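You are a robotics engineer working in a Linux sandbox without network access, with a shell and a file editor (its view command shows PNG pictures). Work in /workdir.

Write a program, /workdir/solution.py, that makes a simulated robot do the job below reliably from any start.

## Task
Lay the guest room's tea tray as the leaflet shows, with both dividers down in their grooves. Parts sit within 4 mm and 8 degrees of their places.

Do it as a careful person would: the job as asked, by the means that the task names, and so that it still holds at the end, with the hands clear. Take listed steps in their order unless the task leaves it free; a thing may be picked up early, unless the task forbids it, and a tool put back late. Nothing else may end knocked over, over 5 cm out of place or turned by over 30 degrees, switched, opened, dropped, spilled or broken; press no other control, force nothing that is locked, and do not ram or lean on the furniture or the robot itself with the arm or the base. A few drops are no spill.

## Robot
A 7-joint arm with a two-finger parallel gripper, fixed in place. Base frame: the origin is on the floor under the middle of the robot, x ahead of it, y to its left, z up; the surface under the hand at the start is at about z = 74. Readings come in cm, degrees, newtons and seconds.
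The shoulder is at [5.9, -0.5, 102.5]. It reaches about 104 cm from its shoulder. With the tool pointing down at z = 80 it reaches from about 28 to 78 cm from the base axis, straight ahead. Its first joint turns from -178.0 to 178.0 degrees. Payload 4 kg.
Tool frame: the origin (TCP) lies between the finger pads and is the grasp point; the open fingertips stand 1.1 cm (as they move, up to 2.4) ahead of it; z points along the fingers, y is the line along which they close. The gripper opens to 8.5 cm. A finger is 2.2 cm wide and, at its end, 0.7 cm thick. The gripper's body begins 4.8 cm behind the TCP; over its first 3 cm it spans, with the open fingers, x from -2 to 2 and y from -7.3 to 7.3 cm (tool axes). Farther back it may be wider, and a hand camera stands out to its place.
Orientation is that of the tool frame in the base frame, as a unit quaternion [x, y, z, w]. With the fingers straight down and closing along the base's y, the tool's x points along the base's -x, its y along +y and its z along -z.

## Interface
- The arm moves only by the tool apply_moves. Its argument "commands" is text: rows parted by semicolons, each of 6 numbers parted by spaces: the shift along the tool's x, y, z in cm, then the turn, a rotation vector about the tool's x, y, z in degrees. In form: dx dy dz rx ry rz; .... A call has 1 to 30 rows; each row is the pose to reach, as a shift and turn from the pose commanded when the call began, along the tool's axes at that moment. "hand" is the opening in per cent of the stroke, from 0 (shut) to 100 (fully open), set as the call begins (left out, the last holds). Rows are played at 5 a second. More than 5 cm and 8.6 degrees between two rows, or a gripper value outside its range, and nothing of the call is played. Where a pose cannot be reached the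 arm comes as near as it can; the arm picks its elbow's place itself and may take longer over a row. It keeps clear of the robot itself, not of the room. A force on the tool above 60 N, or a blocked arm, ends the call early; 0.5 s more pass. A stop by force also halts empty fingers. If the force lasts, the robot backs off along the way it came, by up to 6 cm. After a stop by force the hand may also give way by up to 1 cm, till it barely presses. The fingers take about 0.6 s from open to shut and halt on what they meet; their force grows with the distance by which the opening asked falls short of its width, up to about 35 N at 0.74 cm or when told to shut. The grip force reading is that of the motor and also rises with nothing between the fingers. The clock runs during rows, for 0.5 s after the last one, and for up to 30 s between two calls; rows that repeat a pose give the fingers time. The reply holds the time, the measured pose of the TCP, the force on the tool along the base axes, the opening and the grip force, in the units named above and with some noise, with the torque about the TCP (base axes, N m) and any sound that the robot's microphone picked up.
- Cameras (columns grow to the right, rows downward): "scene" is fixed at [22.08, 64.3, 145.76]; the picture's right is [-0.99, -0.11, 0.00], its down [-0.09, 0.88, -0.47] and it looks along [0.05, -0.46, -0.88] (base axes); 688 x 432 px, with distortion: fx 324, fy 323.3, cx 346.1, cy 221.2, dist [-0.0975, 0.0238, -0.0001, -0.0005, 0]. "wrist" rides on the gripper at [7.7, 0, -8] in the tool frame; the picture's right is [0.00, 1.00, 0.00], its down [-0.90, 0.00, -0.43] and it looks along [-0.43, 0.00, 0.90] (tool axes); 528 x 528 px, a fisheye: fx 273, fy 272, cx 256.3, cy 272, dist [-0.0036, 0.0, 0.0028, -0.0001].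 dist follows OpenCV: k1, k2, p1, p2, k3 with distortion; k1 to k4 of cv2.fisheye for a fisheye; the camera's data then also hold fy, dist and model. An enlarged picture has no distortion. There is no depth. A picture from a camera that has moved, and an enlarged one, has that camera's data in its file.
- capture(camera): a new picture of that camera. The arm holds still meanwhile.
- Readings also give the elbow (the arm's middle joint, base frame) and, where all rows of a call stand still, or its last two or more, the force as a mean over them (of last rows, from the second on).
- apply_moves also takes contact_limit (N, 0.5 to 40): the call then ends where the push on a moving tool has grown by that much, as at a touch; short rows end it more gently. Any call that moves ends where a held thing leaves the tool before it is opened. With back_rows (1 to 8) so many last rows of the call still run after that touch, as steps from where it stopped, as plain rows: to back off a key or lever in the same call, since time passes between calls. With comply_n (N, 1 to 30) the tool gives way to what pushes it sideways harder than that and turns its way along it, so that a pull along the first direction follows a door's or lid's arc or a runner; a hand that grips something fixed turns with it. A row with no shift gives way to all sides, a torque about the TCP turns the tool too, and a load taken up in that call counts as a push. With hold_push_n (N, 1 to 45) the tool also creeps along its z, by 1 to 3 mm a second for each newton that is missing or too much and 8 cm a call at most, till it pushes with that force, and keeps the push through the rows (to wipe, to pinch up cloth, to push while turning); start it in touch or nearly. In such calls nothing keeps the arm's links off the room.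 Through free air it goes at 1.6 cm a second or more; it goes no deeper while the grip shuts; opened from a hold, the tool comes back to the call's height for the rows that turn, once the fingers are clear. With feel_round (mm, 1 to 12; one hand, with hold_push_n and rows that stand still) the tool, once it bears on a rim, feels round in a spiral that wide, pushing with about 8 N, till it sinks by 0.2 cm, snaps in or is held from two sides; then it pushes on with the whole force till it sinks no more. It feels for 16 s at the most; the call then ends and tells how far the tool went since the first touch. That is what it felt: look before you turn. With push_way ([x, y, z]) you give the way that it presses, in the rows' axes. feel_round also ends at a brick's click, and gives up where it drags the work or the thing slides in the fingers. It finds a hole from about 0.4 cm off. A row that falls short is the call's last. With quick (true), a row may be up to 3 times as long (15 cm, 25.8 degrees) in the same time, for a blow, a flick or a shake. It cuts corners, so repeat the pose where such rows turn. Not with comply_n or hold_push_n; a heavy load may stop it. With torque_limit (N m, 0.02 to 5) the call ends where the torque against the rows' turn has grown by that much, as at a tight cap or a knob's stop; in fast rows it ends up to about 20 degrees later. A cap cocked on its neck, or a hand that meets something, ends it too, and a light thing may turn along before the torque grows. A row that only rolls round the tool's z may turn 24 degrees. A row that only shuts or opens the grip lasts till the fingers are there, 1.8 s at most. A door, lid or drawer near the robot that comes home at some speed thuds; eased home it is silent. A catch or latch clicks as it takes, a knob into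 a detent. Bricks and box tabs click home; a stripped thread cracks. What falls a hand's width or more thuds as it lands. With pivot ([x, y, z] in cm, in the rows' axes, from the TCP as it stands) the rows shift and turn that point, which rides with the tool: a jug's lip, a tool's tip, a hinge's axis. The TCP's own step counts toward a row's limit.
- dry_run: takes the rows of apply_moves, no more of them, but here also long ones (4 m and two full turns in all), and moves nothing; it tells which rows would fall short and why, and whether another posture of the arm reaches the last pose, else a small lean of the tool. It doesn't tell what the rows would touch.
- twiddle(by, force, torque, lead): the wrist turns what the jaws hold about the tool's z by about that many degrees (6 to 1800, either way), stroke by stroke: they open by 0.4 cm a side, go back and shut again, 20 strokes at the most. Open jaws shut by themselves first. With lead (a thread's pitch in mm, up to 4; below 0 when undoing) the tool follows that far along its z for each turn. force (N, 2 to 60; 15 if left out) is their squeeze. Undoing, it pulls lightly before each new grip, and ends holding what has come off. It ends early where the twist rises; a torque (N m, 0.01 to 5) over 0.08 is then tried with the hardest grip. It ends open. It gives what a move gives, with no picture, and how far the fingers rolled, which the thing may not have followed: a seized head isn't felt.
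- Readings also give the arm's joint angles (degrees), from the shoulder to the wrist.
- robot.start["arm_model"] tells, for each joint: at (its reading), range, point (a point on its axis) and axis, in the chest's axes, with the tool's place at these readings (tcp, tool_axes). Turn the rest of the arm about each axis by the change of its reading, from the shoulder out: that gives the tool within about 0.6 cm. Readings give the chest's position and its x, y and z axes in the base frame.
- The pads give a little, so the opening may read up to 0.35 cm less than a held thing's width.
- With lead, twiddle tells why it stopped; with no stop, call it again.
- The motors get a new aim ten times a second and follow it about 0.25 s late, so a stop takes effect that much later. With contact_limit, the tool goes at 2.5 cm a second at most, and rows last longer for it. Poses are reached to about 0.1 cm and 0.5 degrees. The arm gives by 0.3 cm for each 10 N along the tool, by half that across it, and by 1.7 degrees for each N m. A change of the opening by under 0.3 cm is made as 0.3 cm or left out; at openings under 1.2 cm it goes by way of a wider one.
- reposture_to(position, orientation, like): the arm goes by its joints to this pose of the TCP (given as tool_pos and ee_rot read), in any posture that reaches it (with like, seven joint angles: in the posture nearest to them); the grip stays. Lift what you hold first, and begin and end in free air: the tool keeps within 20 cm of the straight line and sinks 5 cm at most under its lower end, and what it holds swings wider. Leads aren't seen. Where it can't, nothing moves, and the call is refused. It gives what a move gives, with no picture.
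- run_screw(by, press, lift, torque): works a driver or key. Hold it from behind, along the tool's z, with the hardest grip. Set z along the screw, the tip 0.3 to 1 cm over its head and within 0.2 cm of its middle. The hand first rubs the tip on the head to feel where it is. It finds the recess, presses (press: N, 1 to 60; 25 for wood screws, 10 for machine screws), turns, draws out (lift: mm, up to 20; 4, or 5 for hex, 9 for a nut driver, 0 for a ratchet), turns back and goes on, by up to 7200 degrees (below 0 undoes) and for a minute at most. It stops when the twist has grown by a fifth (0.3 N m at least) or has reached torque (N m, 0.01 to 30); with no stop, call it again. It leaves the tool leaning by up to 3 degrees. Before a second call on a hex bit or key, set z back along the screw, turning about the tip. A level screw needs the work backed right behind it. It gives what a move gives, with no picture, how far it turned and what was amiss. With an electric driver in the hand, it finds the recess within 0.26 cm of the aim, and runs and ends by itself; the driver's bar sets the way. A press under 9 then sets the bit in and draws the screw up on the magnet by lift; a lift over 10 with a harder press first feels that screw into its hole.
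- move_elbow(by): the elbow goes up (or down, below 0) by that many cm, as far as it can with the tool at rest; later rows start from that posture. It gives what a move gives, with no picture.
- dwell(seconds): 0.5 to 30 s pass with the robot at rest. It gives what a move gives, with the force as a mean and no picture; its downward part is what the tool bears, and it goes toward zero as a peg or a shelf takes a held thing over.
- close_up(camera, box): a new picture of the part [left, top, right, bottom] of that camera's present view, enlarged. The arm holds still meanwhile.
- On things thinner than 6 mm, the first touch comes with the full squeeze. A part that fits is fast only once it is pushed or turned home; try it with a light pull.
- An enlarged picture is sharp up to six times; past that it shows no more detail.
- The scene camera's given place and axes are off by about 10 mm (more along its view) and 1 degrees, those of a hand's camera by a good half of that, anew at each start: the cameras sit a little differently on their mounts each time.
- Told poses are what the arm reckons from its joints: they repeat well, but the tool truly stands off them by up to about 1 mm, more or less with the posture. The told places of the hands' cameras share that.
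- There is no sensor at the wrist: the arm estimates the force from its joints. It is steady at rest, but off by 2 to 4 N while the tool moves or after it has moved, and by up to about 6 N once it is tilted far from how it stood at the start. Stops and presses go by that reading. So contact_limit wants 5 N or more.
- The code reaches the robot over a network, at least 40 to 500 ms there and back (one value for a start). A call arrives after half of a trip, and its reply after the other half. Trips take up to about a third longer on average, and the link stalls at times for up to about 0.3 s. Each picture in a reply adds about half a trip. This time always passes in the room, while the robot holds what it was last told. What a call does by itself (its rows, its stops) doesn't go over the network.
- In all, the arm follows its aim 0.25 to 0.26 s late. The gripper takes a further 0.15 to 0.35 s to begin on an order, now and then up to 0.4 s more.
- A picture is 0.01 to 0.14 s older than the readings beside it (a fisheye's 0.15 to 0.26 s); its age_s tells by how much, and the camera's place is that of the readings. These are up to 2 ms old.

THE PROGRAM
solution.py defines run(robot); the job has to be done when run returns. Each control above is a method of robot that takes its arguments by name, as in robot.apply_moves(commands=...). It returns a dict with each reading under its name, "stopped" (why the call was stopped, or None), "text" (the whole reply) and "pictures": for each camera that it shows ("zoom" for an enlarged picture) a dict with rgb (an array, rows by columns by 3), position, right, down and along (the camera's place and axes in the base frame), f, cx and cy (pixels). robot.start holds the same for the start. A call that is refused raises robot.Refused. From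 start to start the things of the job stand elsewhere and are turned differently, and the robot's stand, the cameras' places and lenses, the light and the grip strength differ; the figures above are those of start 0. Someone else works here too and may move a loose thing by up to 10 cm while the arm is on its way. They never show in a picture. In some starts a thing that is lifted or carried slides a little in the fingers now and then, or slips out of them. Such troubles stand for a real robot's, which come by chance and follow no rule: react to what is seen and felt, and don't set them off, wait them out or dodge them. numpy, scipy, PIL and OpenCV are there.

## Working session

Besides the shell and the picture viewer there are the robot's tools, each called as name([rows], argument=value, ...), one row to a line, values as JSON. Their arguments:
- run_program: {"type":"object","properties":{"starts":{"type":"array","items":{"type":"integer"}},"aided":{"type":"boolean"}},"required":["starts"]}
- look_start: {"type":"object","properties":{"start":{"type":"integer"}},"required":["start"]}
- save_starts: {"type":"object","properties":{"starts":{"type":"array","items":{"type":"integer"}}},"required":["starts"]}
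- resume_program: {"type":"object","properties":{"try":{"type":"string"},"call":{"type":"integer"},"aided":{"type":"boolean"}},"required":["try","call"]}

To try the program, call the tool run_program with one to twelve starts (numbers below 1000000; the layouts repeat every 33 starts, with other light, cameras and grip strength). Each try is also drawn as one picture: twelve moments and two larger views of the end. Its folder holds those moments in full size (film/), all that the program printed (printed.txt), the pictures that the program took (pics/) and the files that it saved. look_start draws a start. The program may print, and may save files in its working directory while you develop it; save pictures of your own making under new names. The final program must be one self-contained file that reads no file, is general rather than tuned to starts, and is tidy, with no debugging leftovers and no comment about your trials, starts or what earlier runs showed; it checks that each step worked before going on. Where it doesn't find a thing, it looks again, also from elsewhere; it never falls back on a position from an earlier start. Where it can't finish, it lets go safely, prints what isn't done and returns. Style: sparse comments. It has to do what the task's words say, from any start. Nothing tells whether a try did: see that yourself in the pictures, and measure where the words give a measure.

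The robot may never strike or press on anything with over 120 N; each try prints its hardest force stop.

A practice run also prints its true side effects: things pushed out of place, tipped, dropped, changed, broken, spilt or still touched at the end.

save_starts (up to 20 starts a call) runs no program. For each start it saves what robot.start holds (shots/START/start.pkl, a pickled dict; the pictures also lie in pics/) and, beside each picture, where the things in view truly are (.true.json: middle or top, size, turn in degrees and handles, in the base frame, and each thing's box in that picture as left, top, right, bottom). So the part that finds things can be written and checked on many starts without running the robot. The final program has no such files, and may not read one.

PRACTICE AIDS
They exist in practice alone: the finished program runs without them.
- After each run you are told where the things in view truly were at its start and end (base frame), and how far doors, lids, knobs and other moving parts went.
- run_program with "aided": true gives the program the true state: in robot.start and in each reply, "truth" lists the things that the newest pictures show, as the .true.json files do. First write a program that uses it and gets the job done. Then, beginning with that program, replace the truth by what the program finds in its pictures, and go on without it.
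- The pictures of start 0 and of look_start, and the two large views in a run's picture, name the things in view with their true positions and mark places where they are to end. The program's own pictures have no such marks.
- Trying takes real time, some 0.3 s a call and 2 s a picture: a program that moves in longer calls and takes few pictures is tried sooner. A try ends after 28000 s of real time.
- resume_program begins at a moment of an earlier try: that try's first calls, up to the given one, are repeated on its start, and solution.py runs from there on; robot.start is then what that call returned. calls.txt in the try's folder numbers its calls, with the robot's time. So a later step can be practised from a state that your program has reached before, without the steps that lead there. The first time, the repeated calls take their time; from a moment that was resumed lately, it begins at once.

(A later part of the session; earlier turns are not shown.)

View /workdir/runs/001_start0/pics/001_zoom.png

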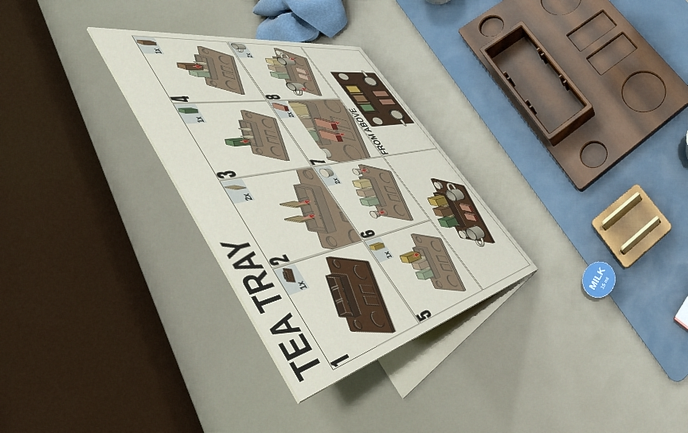

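View /workdir/runs/001_start0/pics/002_zoom.png

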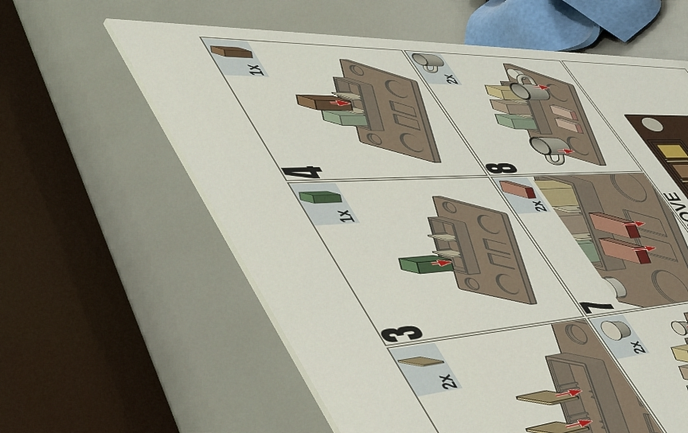

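View /workdir/runs/001_start0/pics/006_zoom.png

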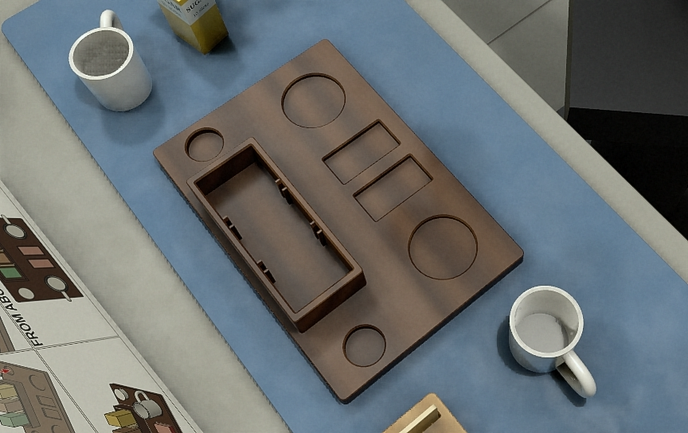

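View /workdir/runs/001_start0/pics/007_zoom.png

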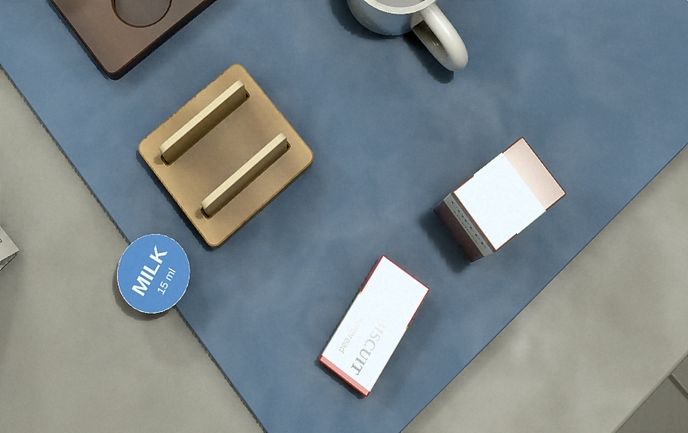

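View /workdir/runs/001_start0/film.png

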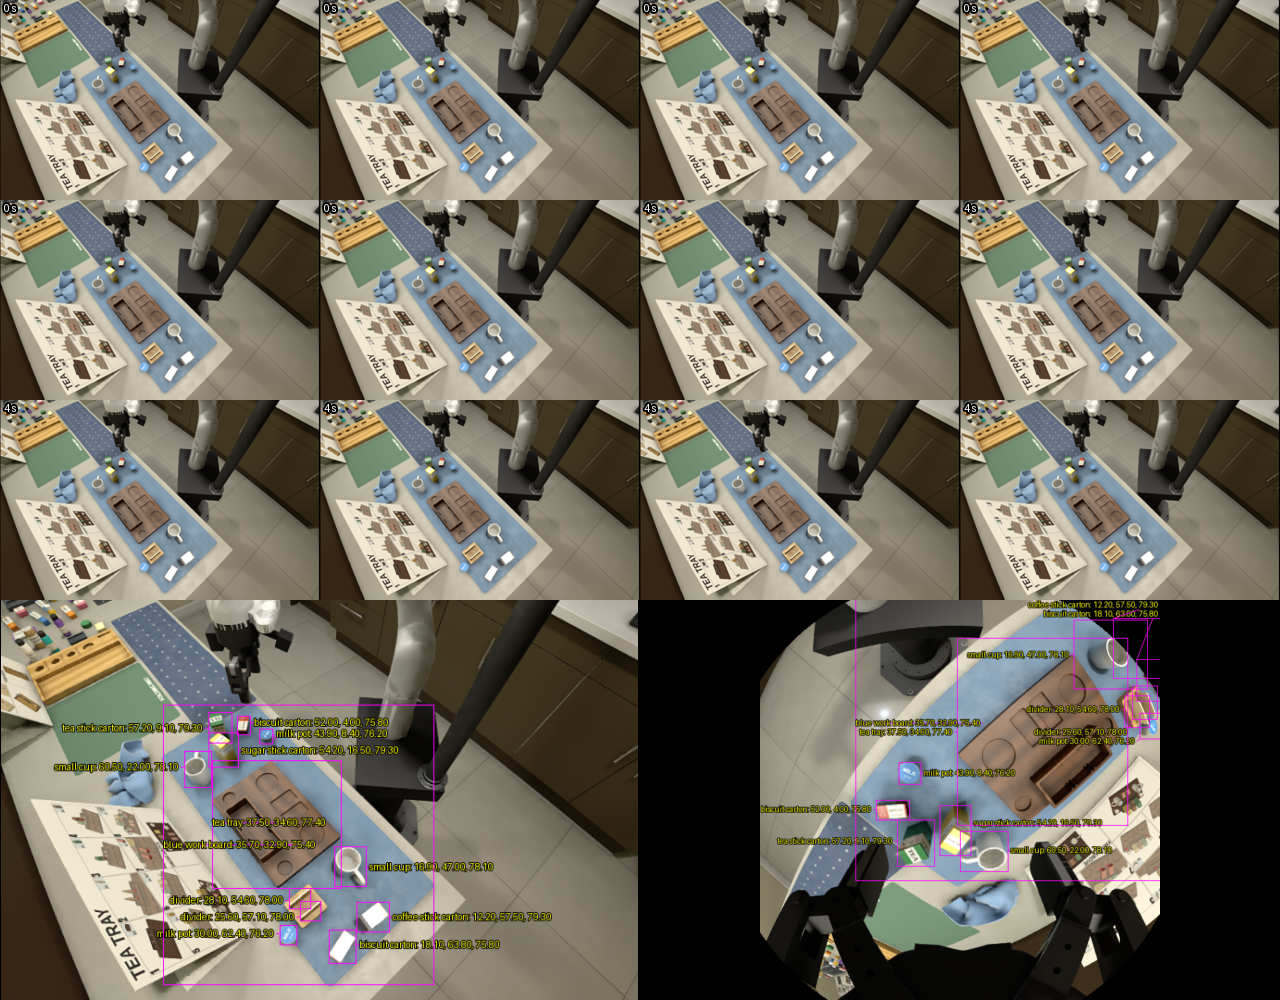

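```bash
cd /workdir; cat > /tmp/m.py <<'E'
import pickle, numpy as np, json
from PIL import Image
for cam,n in (('scene',3),('wrist',4)):
  ims=[pickle.load(open(f'shots/{i}/start.pkl','rb'))['pictures'][cam]['rgb'] for i in range(16)]
  if cam=='scene':
    for k in range(2):
      sub=ims[k*9:k*9+9]
      while len(sub)<9: sub.append(np.zeros_like(ims[0]))
      Image.fromarray(np.vstack([np.hstack(sub[r*3:r*3+3]) for r in range(3)])).save(f'/tmp/{cam}{k}.png')
  else:
    Image.fromarray(np.vstack([np.hstack(ims[r*4:r*4+4]) for r in range(4)])).save(f'/tmp/{cam}.png')
for i in range(16):
  s=pickle.load(open(f'shots/{i}/start.pkl','rb'))
  print(i,s['tool_pos'],s['ee_rot'],s['joint angles'],s['chest position'],s['opening'])
  for c in('scene','wrist'):
    print('   ',{k:(v.tolist() if hasattr(v,'tolist') else v) for k,v in s['pictures'][c].items() if k!='rgb'})
E
python3 /tmp/m.py
cat > /tmp/m2.py <<'E'
import json,numpy as np
for i in range(16):
  t=json.load(open(f'shots/{i}/pics/000_scene.true.json'))['things']
  tr=[x for x in t if x['name']=='tea tray'][0]
  a=np.radians(tr['yaw']);R=np.array([[np.cos(a),-np.sin(a)],[np.sin(a),np.cos(a)]])
  print(i,'tray',tr['centre'],tr['yaw'],tr['size'],tr['foot_top_z'])
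  for x in t:
    if x is tr: continue
    p=R.T@(np.array(x['centre'][:2])-tr['centre'][:2])
    print('    %-22s'%x['name'],np.round(p,1),round((x['yaw']-tr['yaw']+180)%360-180),x['size'],x['foot_top_z'],'r=%.0f'%np.hypot(x['centre'][0]-6,x['centre'][1]))
E
python3 /tmp/m2.py
```

```text
0 [41.51, 16.91, 104.23] [0.0, 1.0, 0.0, 0.002] [-7.8, 17.1, -44.0, 92.2, 12.3, 75.5, 142.1] [0.0, -0.01, 102.48] 8.51
    {'position': [22.08, 64.3, 145.76], 'right': [-0.9945, -0.1052, 0.0], 'down': [-0.093, 0.8799, -0.466], 'along': [0.049, -0.4634, -0.8848], 'f': 324.0, 'cx': 346.1, 'cy': 221.2, 'fy': 323.3, 'dist': [-0.0975, 0.0238, -0.0001, -0.0005, 0.0], 'model': 'radial', 'age_s': 0.024}
    {'position': [33.8, 16.91, 112.11], 'right': [-0.0003, 1.0, -0.0007], 'down': [0.9011, 0.0006, 0.4337], 'along': [0.4337, -0.0005, -0.9011], 'f': 273.0, 'cx': 256.3, 'cy': 272.0, 'fy': 272.0, 'dist': [-0.0036, 0.0, 0.0028, -0.0001], 'model': 'fisheye', 'age_s': 0.203}
1 [25.18, 38.47, 105.96] [0.0, 1.0, 0.0, 0.0] [62.4, 16.8, -1.3, 83.9, 0.4, 79.3, 116.3] [0.01, -0.01, 102.47] 8.53
    {'position': [22.44, 64.27, 129.85], 'right': [-0.8563, -0.5165, 0.0], 'down': [-0.4258, 0.7059, -0.5661], 'along': [0.2924, -0.4847, -0.8243], 'f': 340.6, 'cx': 346.1, 'cy': 221.2, 'fy': 339.9, 'dist': [-0.0975, 0.0238, -0.0001, -0.0005, 0.0], 'model': 'radial', 'age_s': 0.091}
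    {'position': [17.51, 38.47, 113.88], 'right': [0.0018, 1.0, -0.0009], 'down': [0.9029, -0.0012, 0.4299], 'along': [0.43, -0.0016, -0.9029], 'f': 273.0, 'cx': 256.3, 'cy': 272.0, 'fy': 272.0, 'dist': [-0.0036, 0.0, 0.0028, -0.0001], 'model': 'fisheye', 'age_s': 0.24}
2 [34.03, 30.85, 103.98] [0.0, 1.0, 0.0, 0.0] [42.2, 15.8, -7.2, 89.2, 2.0, 75.1, 130.3] [0.0, -0.01, 102.49] 8.53
    {'position': [22.08, 64.18, 129.84], 'right': [-0.9958, -0.0918, 0.0], 'down': [-0.0767, 0.8315, -0.5502], 'along': [0.0505, -0.5479, -0.835], 'f': 310.1, 'cx': 346.1, 'cy': 221.2, 'fy': 309.4, 'dist': [-0.0975, 0.0238, -0.0001, -0.0005, 0.0], 'model': 'radial', 'age_s': 0.076}
    {'position': [26.34, 30.89, 111.88], 'right': [-0.0003, 1.0, -0.0002], 'down': [0.9021, 0.0003, 0.4316], 'along': [0.4316, 0.0, -0.9021], 'f': 273.0, 'cx': 256.3, 'cy': 272.0, 'fy': 272.0, 'dist': [-0.0036, 0.0, 0.0028, -0.0001], 'model': 'fisheye', 'age_s': 0.198}
3 [3.54, 45.86, 104.02] [0.001, 1.0, 0.0, 0.0] [92.4, 21.2, -0.8, 81.2, 0.3, 77.6, 86.8] [-0.01, -0.0, 102.48] 8.51
    {'position': [21.64, 64.45, 129.74], 'right': [-0.8318, 0.555, 0.0], 'down': [0.4996, 0.7488, -0.4355], 'along': [-0.2417, -0.3623, -0.9002], 'f': 262.8, 'cx': 346.1, 'cy': 221.2, 'fy': 262.2, 'dist': [-0.0975, 0.0238, -0.0001, -0.0005, 0.0], 'model': 'radial', 'age_s': 0.072}
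    {'position': [-4.16, 45.87, 111.92], 'right': [0.0008, 1.0, 0.0013], 'down': [0.9034, -0.0013, 0.4288], 'along': [0.4288, 0.0008, -0.9034], 'f': 273.0, 'cx': 256.3, 'cy': 272.0, 'fy': 272.0, 'dist': [-0.0036, 0.0, 0.0028, -0.0001], 'model': 'fisheye', 'age_s': 0.231}
4 [45.98, 2.52, 105.02] [0.003, 1.0, 0.003, -0.001] [-44.9, 44.9, -96.3, 89.1, 44.6, 95.0, 130.6] [-0.01, -0.01, 102.48] 8.5
    {'position': [5.98, 50.02, 145.94], 'right': [0.0198, -0.9998, 0.0], 'down': [-0.761, -0.0151, -0.6486], 'along': [0.6484, 0.0129, -0.7612], 'f': 262.8, 'cx': 346.1, 'cy': 221.2, 'fy': 262.2, 'dist': [-0.0975, 0.0238, -0.0001, -0.0005, 0.0], 'model': 'radial', 'age_s': 0.024}
    {'position': [38.32, 2.51, 112.95], 'right': [0.0071, 1.0, 0.0046], 'down': [0.9035, -0.0084, 0.4287], 'along': [0.4287, 0.0012, -0.9035], 'f': 273.0, 'cx': 256.3, 'cy': 272.0, 'fy': 272.0, 'dist': [-0.0036, 0.0, 0.0028, -0.0001], 'model': 'fisheye', 'age_s': 0.172}
5 [44.35, 25.47, 104.29] [0.0, 1.0, 0.001, 0.0] [22.2, 22.4, -16.8, 80.1, 6.4, 78.4, 140.9] [-0.01, -0.0, 102.48] 8.5
    {'position': [40.47, -63.59, 130.8], 'right': [0.95, -0.3122, 0.0], 'down': [-0.0593, -0.1805, -0.9818], 'along': [0.3065, 0.9327, -0.19], 'f': 347.0, 'cx': 346.1, 'cy': 221.2, 'fy': 346.3, 'dist': [-0.0975, 0.0238, -0.0001, -0.0005, 0.0], 'model': 'radial', 'age_s': 0.06}
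    {'position': [36.67, 25.46, 112.18], 'right': [-0.0007, 1.0, 0.0015], 'down': [0.9026, 0.0, 0.4306], 'along': [0.4306, 0.0016, -0.9026], 'f': 273.0, 'cx': 256.3, 'cy': 272.0, 'fy': 272.0, 'dist': [-0.0036, 0.0, 0.0028, -0.0001], 'model': 'fisheye', 'age_s': 0.182}
6 [24.36, 39.02, 102.73] [0.0, 1.0, 0.0, 0.0] [64.1, 17.9, -0.7, 88.4, 0.2, 73.6, 115.2] [-0.01, -0.01, 102.48] 8.52
    {'position': [22.64, 64.6, 129.79], 'right': [-0.5277, -0.8494, 0.0], 'down': [-0.735, 0.4566, -0.5013], 'along': [0.4258, -0.2646, -0.8653], 'f': 360.6, 'cx': 346.1, 'cy': 221.2, 'fy': 359.9, 'dist': [-0.0975, 0.0238, -0.0001, -0.0005, 0.0], 'model': 'radial', 'age_s': 0.076}
    {'position': [16.93, 39.02, 109.89], 'right': [-0.0014, 1.0, -0.0005], 'down': [0.9028, 0.0015, 0.4302], 'along': [0.4302, 0.0001, -0.9028], 'f': 273.0, 'cx': 256.3, 'cy': 272.0, 'fy': 272.0, 'dist': [-0.0036, 0.0, 0.0028, -0.0001], 'model': 'fisheye', 'age_s': 0.204}
7 [41.92, 18.86, 108.26] [0.0, 1.0, -0.001, 0.001] [3.5, 15.6, -32.4, 84.1, 8.5, 82.7, 144.0] [-0.01, 0.01, 102.47] 8.52
    {'position': [40.24, 49.59, 145.66], 'right': [-0.8648, -0.5021, 0.0], 'down': [-0.4773, 0.8221, -0.3105], 'along': [0.1559, -0.2685, -0.9506], 'f': 262.8, 'cx': 346.1, 'cy': 221.2, 'fy': 262.2, 'dist': [-0.0975, 0.0238, -0.0001, -0.0005, 0.0], 'model': 'radial', 'age_s': 0.083}
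    {'position': [34.22, 18.88, 116.16], 'right': [0.001, 1.0, -0.001], 'down': [0.9017, -0.0005, 0.4324], 'along': [0.4324, -0.0013, -0.9017], 'f': 273.0, 'cx': 256.3, 'cy': 272.0, 'fy': 272.0, 'dist': [-0.0036, 0.0, 0.0028, -0.0001], 'model': 'fisheye', 'age_s': 0.242}
8 [14.1, 43.75, 103.37] [-0.001, 1.0, 0.0, 0.0] [79.2, 19.5, -0.1, 84.9, 0.0, 75.6, 100.7] [0.02, -0.01, 102.48] 8.5
    {'position': [22.39, 64.29, 145.82], 'right': [-0.88, -0.475, 0.0], 'down': [-0.4013, 0.7435, -0.535], 'along': [0.2541, -0.4708, -0.8449], 'f': 386.2, 'cx': 346.1, 'cy': 221.2, 'fy': 385.3, 'dist': [-0.0975, 0.0238, -0.0001, -0.0005, 0.0], 'model': 'radial', 'age_s': 0.038}
    {'position': [6.43, 43.77, 111.3], 'right': [-0.0017, 1.0, -0.0006], 'down': [0.9023, 0.0018, 0.4311], 'along': [0.4311, 0.0001, -0.9023], 'f': 273.0, 'cx': 256.3, 'cy': 272.0, 'fy': 272.0, 'dist': [-0.0036, 0.0, 0.0028, -0.0001], 'model': 'fisheye', 'age_s': 0.195}
9 [38.34, 30.6, 100.48] [0.0, 1.0, 0.001, 0.001] [37.5, 21.0, -8.1, 88.5, 3.1, 70.6, 133.8] [-0.01, -0.01, 102.48] 8.5
    {'position': [22.8, 64.67, 145.86], 'right': [-0.3786, -0.9256, 0.0], 'down': [-0.7588, 0.3104, -0.5727], 'along': [0.53, -0.2168, -0.8198], 'f': 341.0, 'cx': 346.1, 'cy': 221.2, 'fy': 340.3, 'dist': [-0.0975, 0.0238, -0.0001, -0.0005, 0.0], 'model': 'radial', 'age_s': 0.065}
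    {'position': [30.64, 30.58, 108.39], 'right': [0.001, 1.0, 0.0029], 'down': [0.9015, -0.0021, 0.4327], 'along': [0.4327, 0.0022, -0.9015], 'f': 273.0, 'cx': 256.3, 'cy': 272.0, 'fy': 272.0, 'dist': [-0.0036, 0.0, 0.0028, -0.0001], 'model': 'fisheye', 'age_s': 0.199}
10 [33.4, 31.64, 104.77] [0.0, 1.0, 0.001, 0.0] [47.2, 15.6, -2.3, 87.9, 0.6, 76.5, 130.5] [-0.02, -0.0, 102.49] 8.51
    {'position': [22.24, 64.13, 129.88], 'right': [-0.962, -0.2732, 0.0], 'down': [-0.2197, 0.7736, -0.5944], 'along': [0.1624, -0.5718, -0.8042], 'f': 359.5, 'cx': 346.1, 'cy': 221.2, 'fy': 358.8, 'dist': [-0.0975, 0.0238, -0.0001, -0.0005, 0.0], 'model': 'radial', 'age_s': 0.023}
    {'position': [25.69, 31.62, 112.7], 'right': [-0.0004, 1.0, 0.0005], 'down': [0.9028, 0.0001, 0.43], 'along': [0.43, 0.0006, -0.9028], 'f': 273.0, 'cx': 256.3, 'cy': 272.0, 'fy': 272.0, 'dist': [-0.0036, 0.0, 0.0028, -0.0001], 'model': 'fisheye', 'age_s': 0.178}
11 [36.54, 27.95, 108.93] [0.0, 1.0, 0.0, 0.0] [35.2, 14.3, -9.3, 82.1, 2.3, 83.7, 135.4] [-0.01, -0.01, 102.48] 8.53
    {'position': [6.1, 64.85, 130.07], 'right': [-0.1377, -0.9905, 0.0], 'down': [-0.6706, 0.0933, -0.7359], 'along': [0.7289, -0.1014, -0.677], 'f': 265.3, 'cx': 346.1, 'cy': 221.2, 'fy': 264.7, 'dist': [-0.0975, 0.0238, -0.0001, -0.0005, 0.0], 'model': 'radial', 'age_s': 0.016}
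    {'position': [28.86, 27.91, 116.85], 'right': [-0.0018, 1.0, 0.0018], 'down': [0.9024, 0.0008, 0.4309], 'along': [0.4309, 0.0024, -0.9024], 'f': 273.0, 'cx': 256.3, 'cy': 272.0, 'fy': 272.0, 'dist': [-0.0036, 0.0, 0.0028, -0.0001], 'model': 'fisheye', 'age_s': 0.22}
12 [45.45, 25.85, 104.04] [0.0, 1.0, 0.0, 0.0] [22.0, 24.1, -17.2, 78.1, 7.0, 78.8, 140.8] [0.0, -0.02, 102.47] 8.52
    {'position': [21.64, 64.3, 145.81], 'right': [-0.8878, 0.4602, 0.0], 'down': [0.3925, 0.7572, -0.5221], 'along': [-0.2403, -0.4635, -0.8529], 'f': 262.8, 'cx': 346.1, 'cy': 221.2, 'fy': 262.2, 'dist': [-0.0975, 0.0238, -0.0001, -0.0005, 0.0], 'model': 'radial', 'age_s': 0.047}
    {'position': [37.76, 25.87, 111.93], 'right': [0.0003, 1.0, 0.0004], 'down': [0.9024, -0.0005, 0.4308], 'along': [0.4308, 0.0003, -0.9024], 'f': 273.0, 'cx': 256.3, 'cy': 272.0, 'fy': 272.0, 'dist': [-0.0036, 0.0, 0.0028, -0.0001], 'model': 'fisheye', 'age_s': 0.232}
13 [43.15, 5.86, 106.46] [0.001, 1.0, 0.0, 0.0] [-42.6, 24.1, -74.7, 91.2, 23.4, 82.7, 146.1] [0.01, -0.0, 102.47] 8.53
    {'position': [22.73, 49.79, 145.79], 'right': [-0.2742, -0.9617, 0.0], 'down': [-0.8281, 0.2361, -0.5085], 'along': [0.489, -0.1394, -0.8611], 'f': 270.6, 'cx': 346.1, 'cy': 221.2, 'fy': 270.0, 'dist': [-0.0975, 0.0238, -0.0001, -0.0005, 0.0], 'model': 'radial', 'age_s': 0.049}
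    {'position': [35.43, 5.91, 114.35], 'right': [0.0027, 1.0, -0.0034], 'down': [0.9019, -0.001, 0.4319], 'along': [0.4318, -0.0042, -0.9019], 'f': 273.0, 'cx': 256.3, 'cy': 272.0, 'fy': 272.0, 'dist': [-0.0036, 0.0, 0.0028, -0.0001], 'model': 'fisheye', 'age_s': 0.19}
14 [45.82, 4.16, 108.24] [0.0, 1.0, 0.0, 0.0] [-42.8, 38.5, -91.6, 84.3, 38.7, 95.4, 135.1] [-0.0, -0.03, 102.49] 8.51
    {'position': [22.56, 64.43, 145.81], 'right': [-0.7138, -0.7004, 0.0], 'down': [-0.5946, 0.606, -0.5284], 'along': [0.3701, -0.3771, -0.849], 'f': 313.4, 'cx': 346.1, 'cy': 221.2, 'fy': 312.7, 'dist': [-0.0975, 0.0238, -0.0001, -0.0005, 0.0], 'model': 'radial', 'age_s': 0.04}
    {'position': [38.13, 4.12, 116.15], 'right': [-0.0012, 1.0, 0.0024], 'down': [0.9027, 0.0001, 0.4303], 'along': [0.4303, 0.0027, -0.9027], 'f': 273.0, 'cx': 256.3, 'cy': 272.0, 'fy': 272.0, 'dist': [-0.0036, 0.0, 0.0028, -0.0001], 'model': 'fisheye', 'age_s': 0.21}
15 [47.49, 3.58, 105.99] [0.0, 1.0, 0.0, 0.0] [-34.2, 24.5, -58.8, 85.0, 21.0, 82.3, 154.8] [0.0, -0.01, 102.5] 8.51
    {'position': [22.69, 64.46, 145.87], 'right': [-0.6182, -0.786, 0.0], 'down': [-0.6369, 0.5009, -0.5861], 'along': [0.4606, -0.3623, -0.8103], 'f': 356.6, 'cx': 346.1, 'cy': 221.2, 'fy': 355.9, 'dist': [-0.0975, 0.0238, -0.0001, -0.0005, 0.0], 'model': 'radial', 'age_s': 0.122}
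    {'position': [39.81, 3.61, 113.9], 'right': [0.001, 1.0, -0.0002], 'down': [0.9031, -0.001, 0.4294], 'along': [0.4294, -0.0006, -0.9031], 'f': 273.0, 'cx': 256.3, 'cy': 272.0, 'fy': 272.0, 'dist': [-0.0036, 0.0, 0.0028, -0.0001], 'model': 'fisheye', 'age_s': 0.211}
0 tray [37.5, 34.6, 77.4] -45.0 [30.0, 20.0, 5.0] [74.9, 79.9]
    divider                [-24.3   7.5] 0 [0.4, 5.6, 5.0] [75.5, 80.5] r=60
    small cup              [-23.3  -5.8] 175 [9.5, 5.7, 6.4] [74.9, 81.3] r=48
    milk pot               [-25.   14.4] -69 [3.8, 3.8, 2.5] [74.9, 77.4] r=67
    biscuit carton         [-34.4   6.9] 105 [6.2, 3.0, 1.8] [74.9, 76.7] r=65
    divider                [-20.8   7.5] 0 [0.4, 5.6, 5.0] [75.5, 80.5] r=59
    small cup              [25.2  7.4] -30 [9.5, 5.7, 6.4] [74.9, 81.3] r=59
    milk pot               [ 23.1 -14. ] 109 [3.8, 3.8, 2.5] [74.9, 77.4] r=39
    biscuit carton         [ 31.9 -11.4] 139 [6.2, 3.0, 1.8] [74.9, 76.7] r=46
    tea stick carton       [32.  -4.1] 68 [3.4, 4.6, 8.8] [74.9, 83.7] r=52
    coffee stick carton    [-34.1  -1.7] -5 [3.4, 4.6, 8.8] [74.9, 83.7] r=58
    sugar stick carton     [24.6 -1. ] 102 [3.4, 4.6, 8.8] [74.9, 83.7] r=51
    blue work board        [-0.1 -2.5] 0 [78.0, 34.0, 2.9] [74.0, 76.9] r=44
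1 tray [41.0, 38.2, 77.4] -45.0 [30.0, 20.0, 5.0] [74.9, 79.9]
    divider                [-24.3   7.5] 0 [0.4, 5.6, 5.0] [75.5, 80.5] r=65
    small cup              [-24.5  -3.4] -13 [9.5, 5.7, 6.4] [74.9, 81.3] r=55
    milk pot               [-19.7  13.8] 8 [3.8, 3.8, 2.5] [74.9, 77.4] r=69
    biscuit carton         [ -4.5 -18.4] -139 [6.2, 3.0, 1.8] [74.9, 76.7] r=34
    divider                [-20.6   7.5] 0 [0.4, 5.6, 5.0] [75.5, 80.5] r=64
    small cup              [25.2  7.4] -30 [9.5, 5.7, 6.4] [74.9, 81.3] r=63
    milk pot               [ 22.8 -16.3] 8 [3.8, 3.8, 2.5] [74.9, 77.4] r=41
    biscuit carton         [ 33.2 -13.5] -125 [6.2, 3.0, 1.8] [74.9, 76.7] r=49
    tea stick carton       [32.3 -4.6] 114 [3.4, 4.6, 8.8] [74.9, 83.7] r=56
    coffee stick carton    [-27.1 -15.1] 129 [3.4, 4.6, 8.8] [74.9, 83.7] r=47
    sugar stick carton     [35.   1.6] 8 [3.4, 4.6, 8.8] [74.9, 83.7] r=63
    blue work board        [ 0.  -2.5] 0 [78.0, 34.0, 2.9] [74.0, 76.9] r=49
2 tray [41.0, 31.1, 77.4] -45.0 [30.0, 20.0, 5.0] [74.9, 79.9]
    divider                [-24.3   7.5] 0 [0.4, 5.6, 5.0] [75.5, 80.5] r=58
    small cup              [-28.4 -16.4] 55 [9.5, 5.7, 6.4] [74.9, 81.3] r=40
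    milk pot               [-38.7   2.8] 115 [3.8, 3.8, 2.5] [74.9, 77.4] r=61
    biscuit carton         [-39.7  -3.5] 0 [6.2, 3.0, 1.8] [74.0, 77.3] r=57
    divider                [-20.7   7.6] 0 [0.4, 5.6, 5.0] [75.5, 80.5] r=57
    small cup              [24. 11.] 8 [9.5, 5.7, 6.4] [74.9, 81.3] r=64
    milk pot               [ 23.1 -17. ] -41 [3.8, 3.8, 2.5] [74.9, 77.4] r=39
    biscuit carton         [ 30.5 -12.5] 103 [6.2, 3.0, 1.8] [74.9, 76.7] r=48
    tea stick carton       [28.  -2.3] 32 [3.4, 4.6, 8.8] [74.9, 83.7] r=54
    coffee stick carton    [-33.9  10.3] -111 [3.4, 4.6, 8.8] [74.9, 83.7] r=65
    sugar stick carton     [34.4 -0.1] -17 [3.4, 4.6, 8.8] [74.9, 83.7] r=60
    blue work board        [ 0.  -2.5] 0 [78.0, 34.0, 2.9] [74.0, 76.9] r=44
    tea tray leaflet       [-5.3 28.4] -1 [42.0, 19.3, 26.5] [74.0, 100.5] r=75Traceback (most recent call last):
  File "/tmp/m2.py", line 4, in <module>
    tr=[x for x in t if x['name']=='tea tray'][0]
       ~~~~~~~~~~~~~~~~~~~~~~~~~~~~~~~~~~~~~~~^^^
IndexError: list index out of range
```

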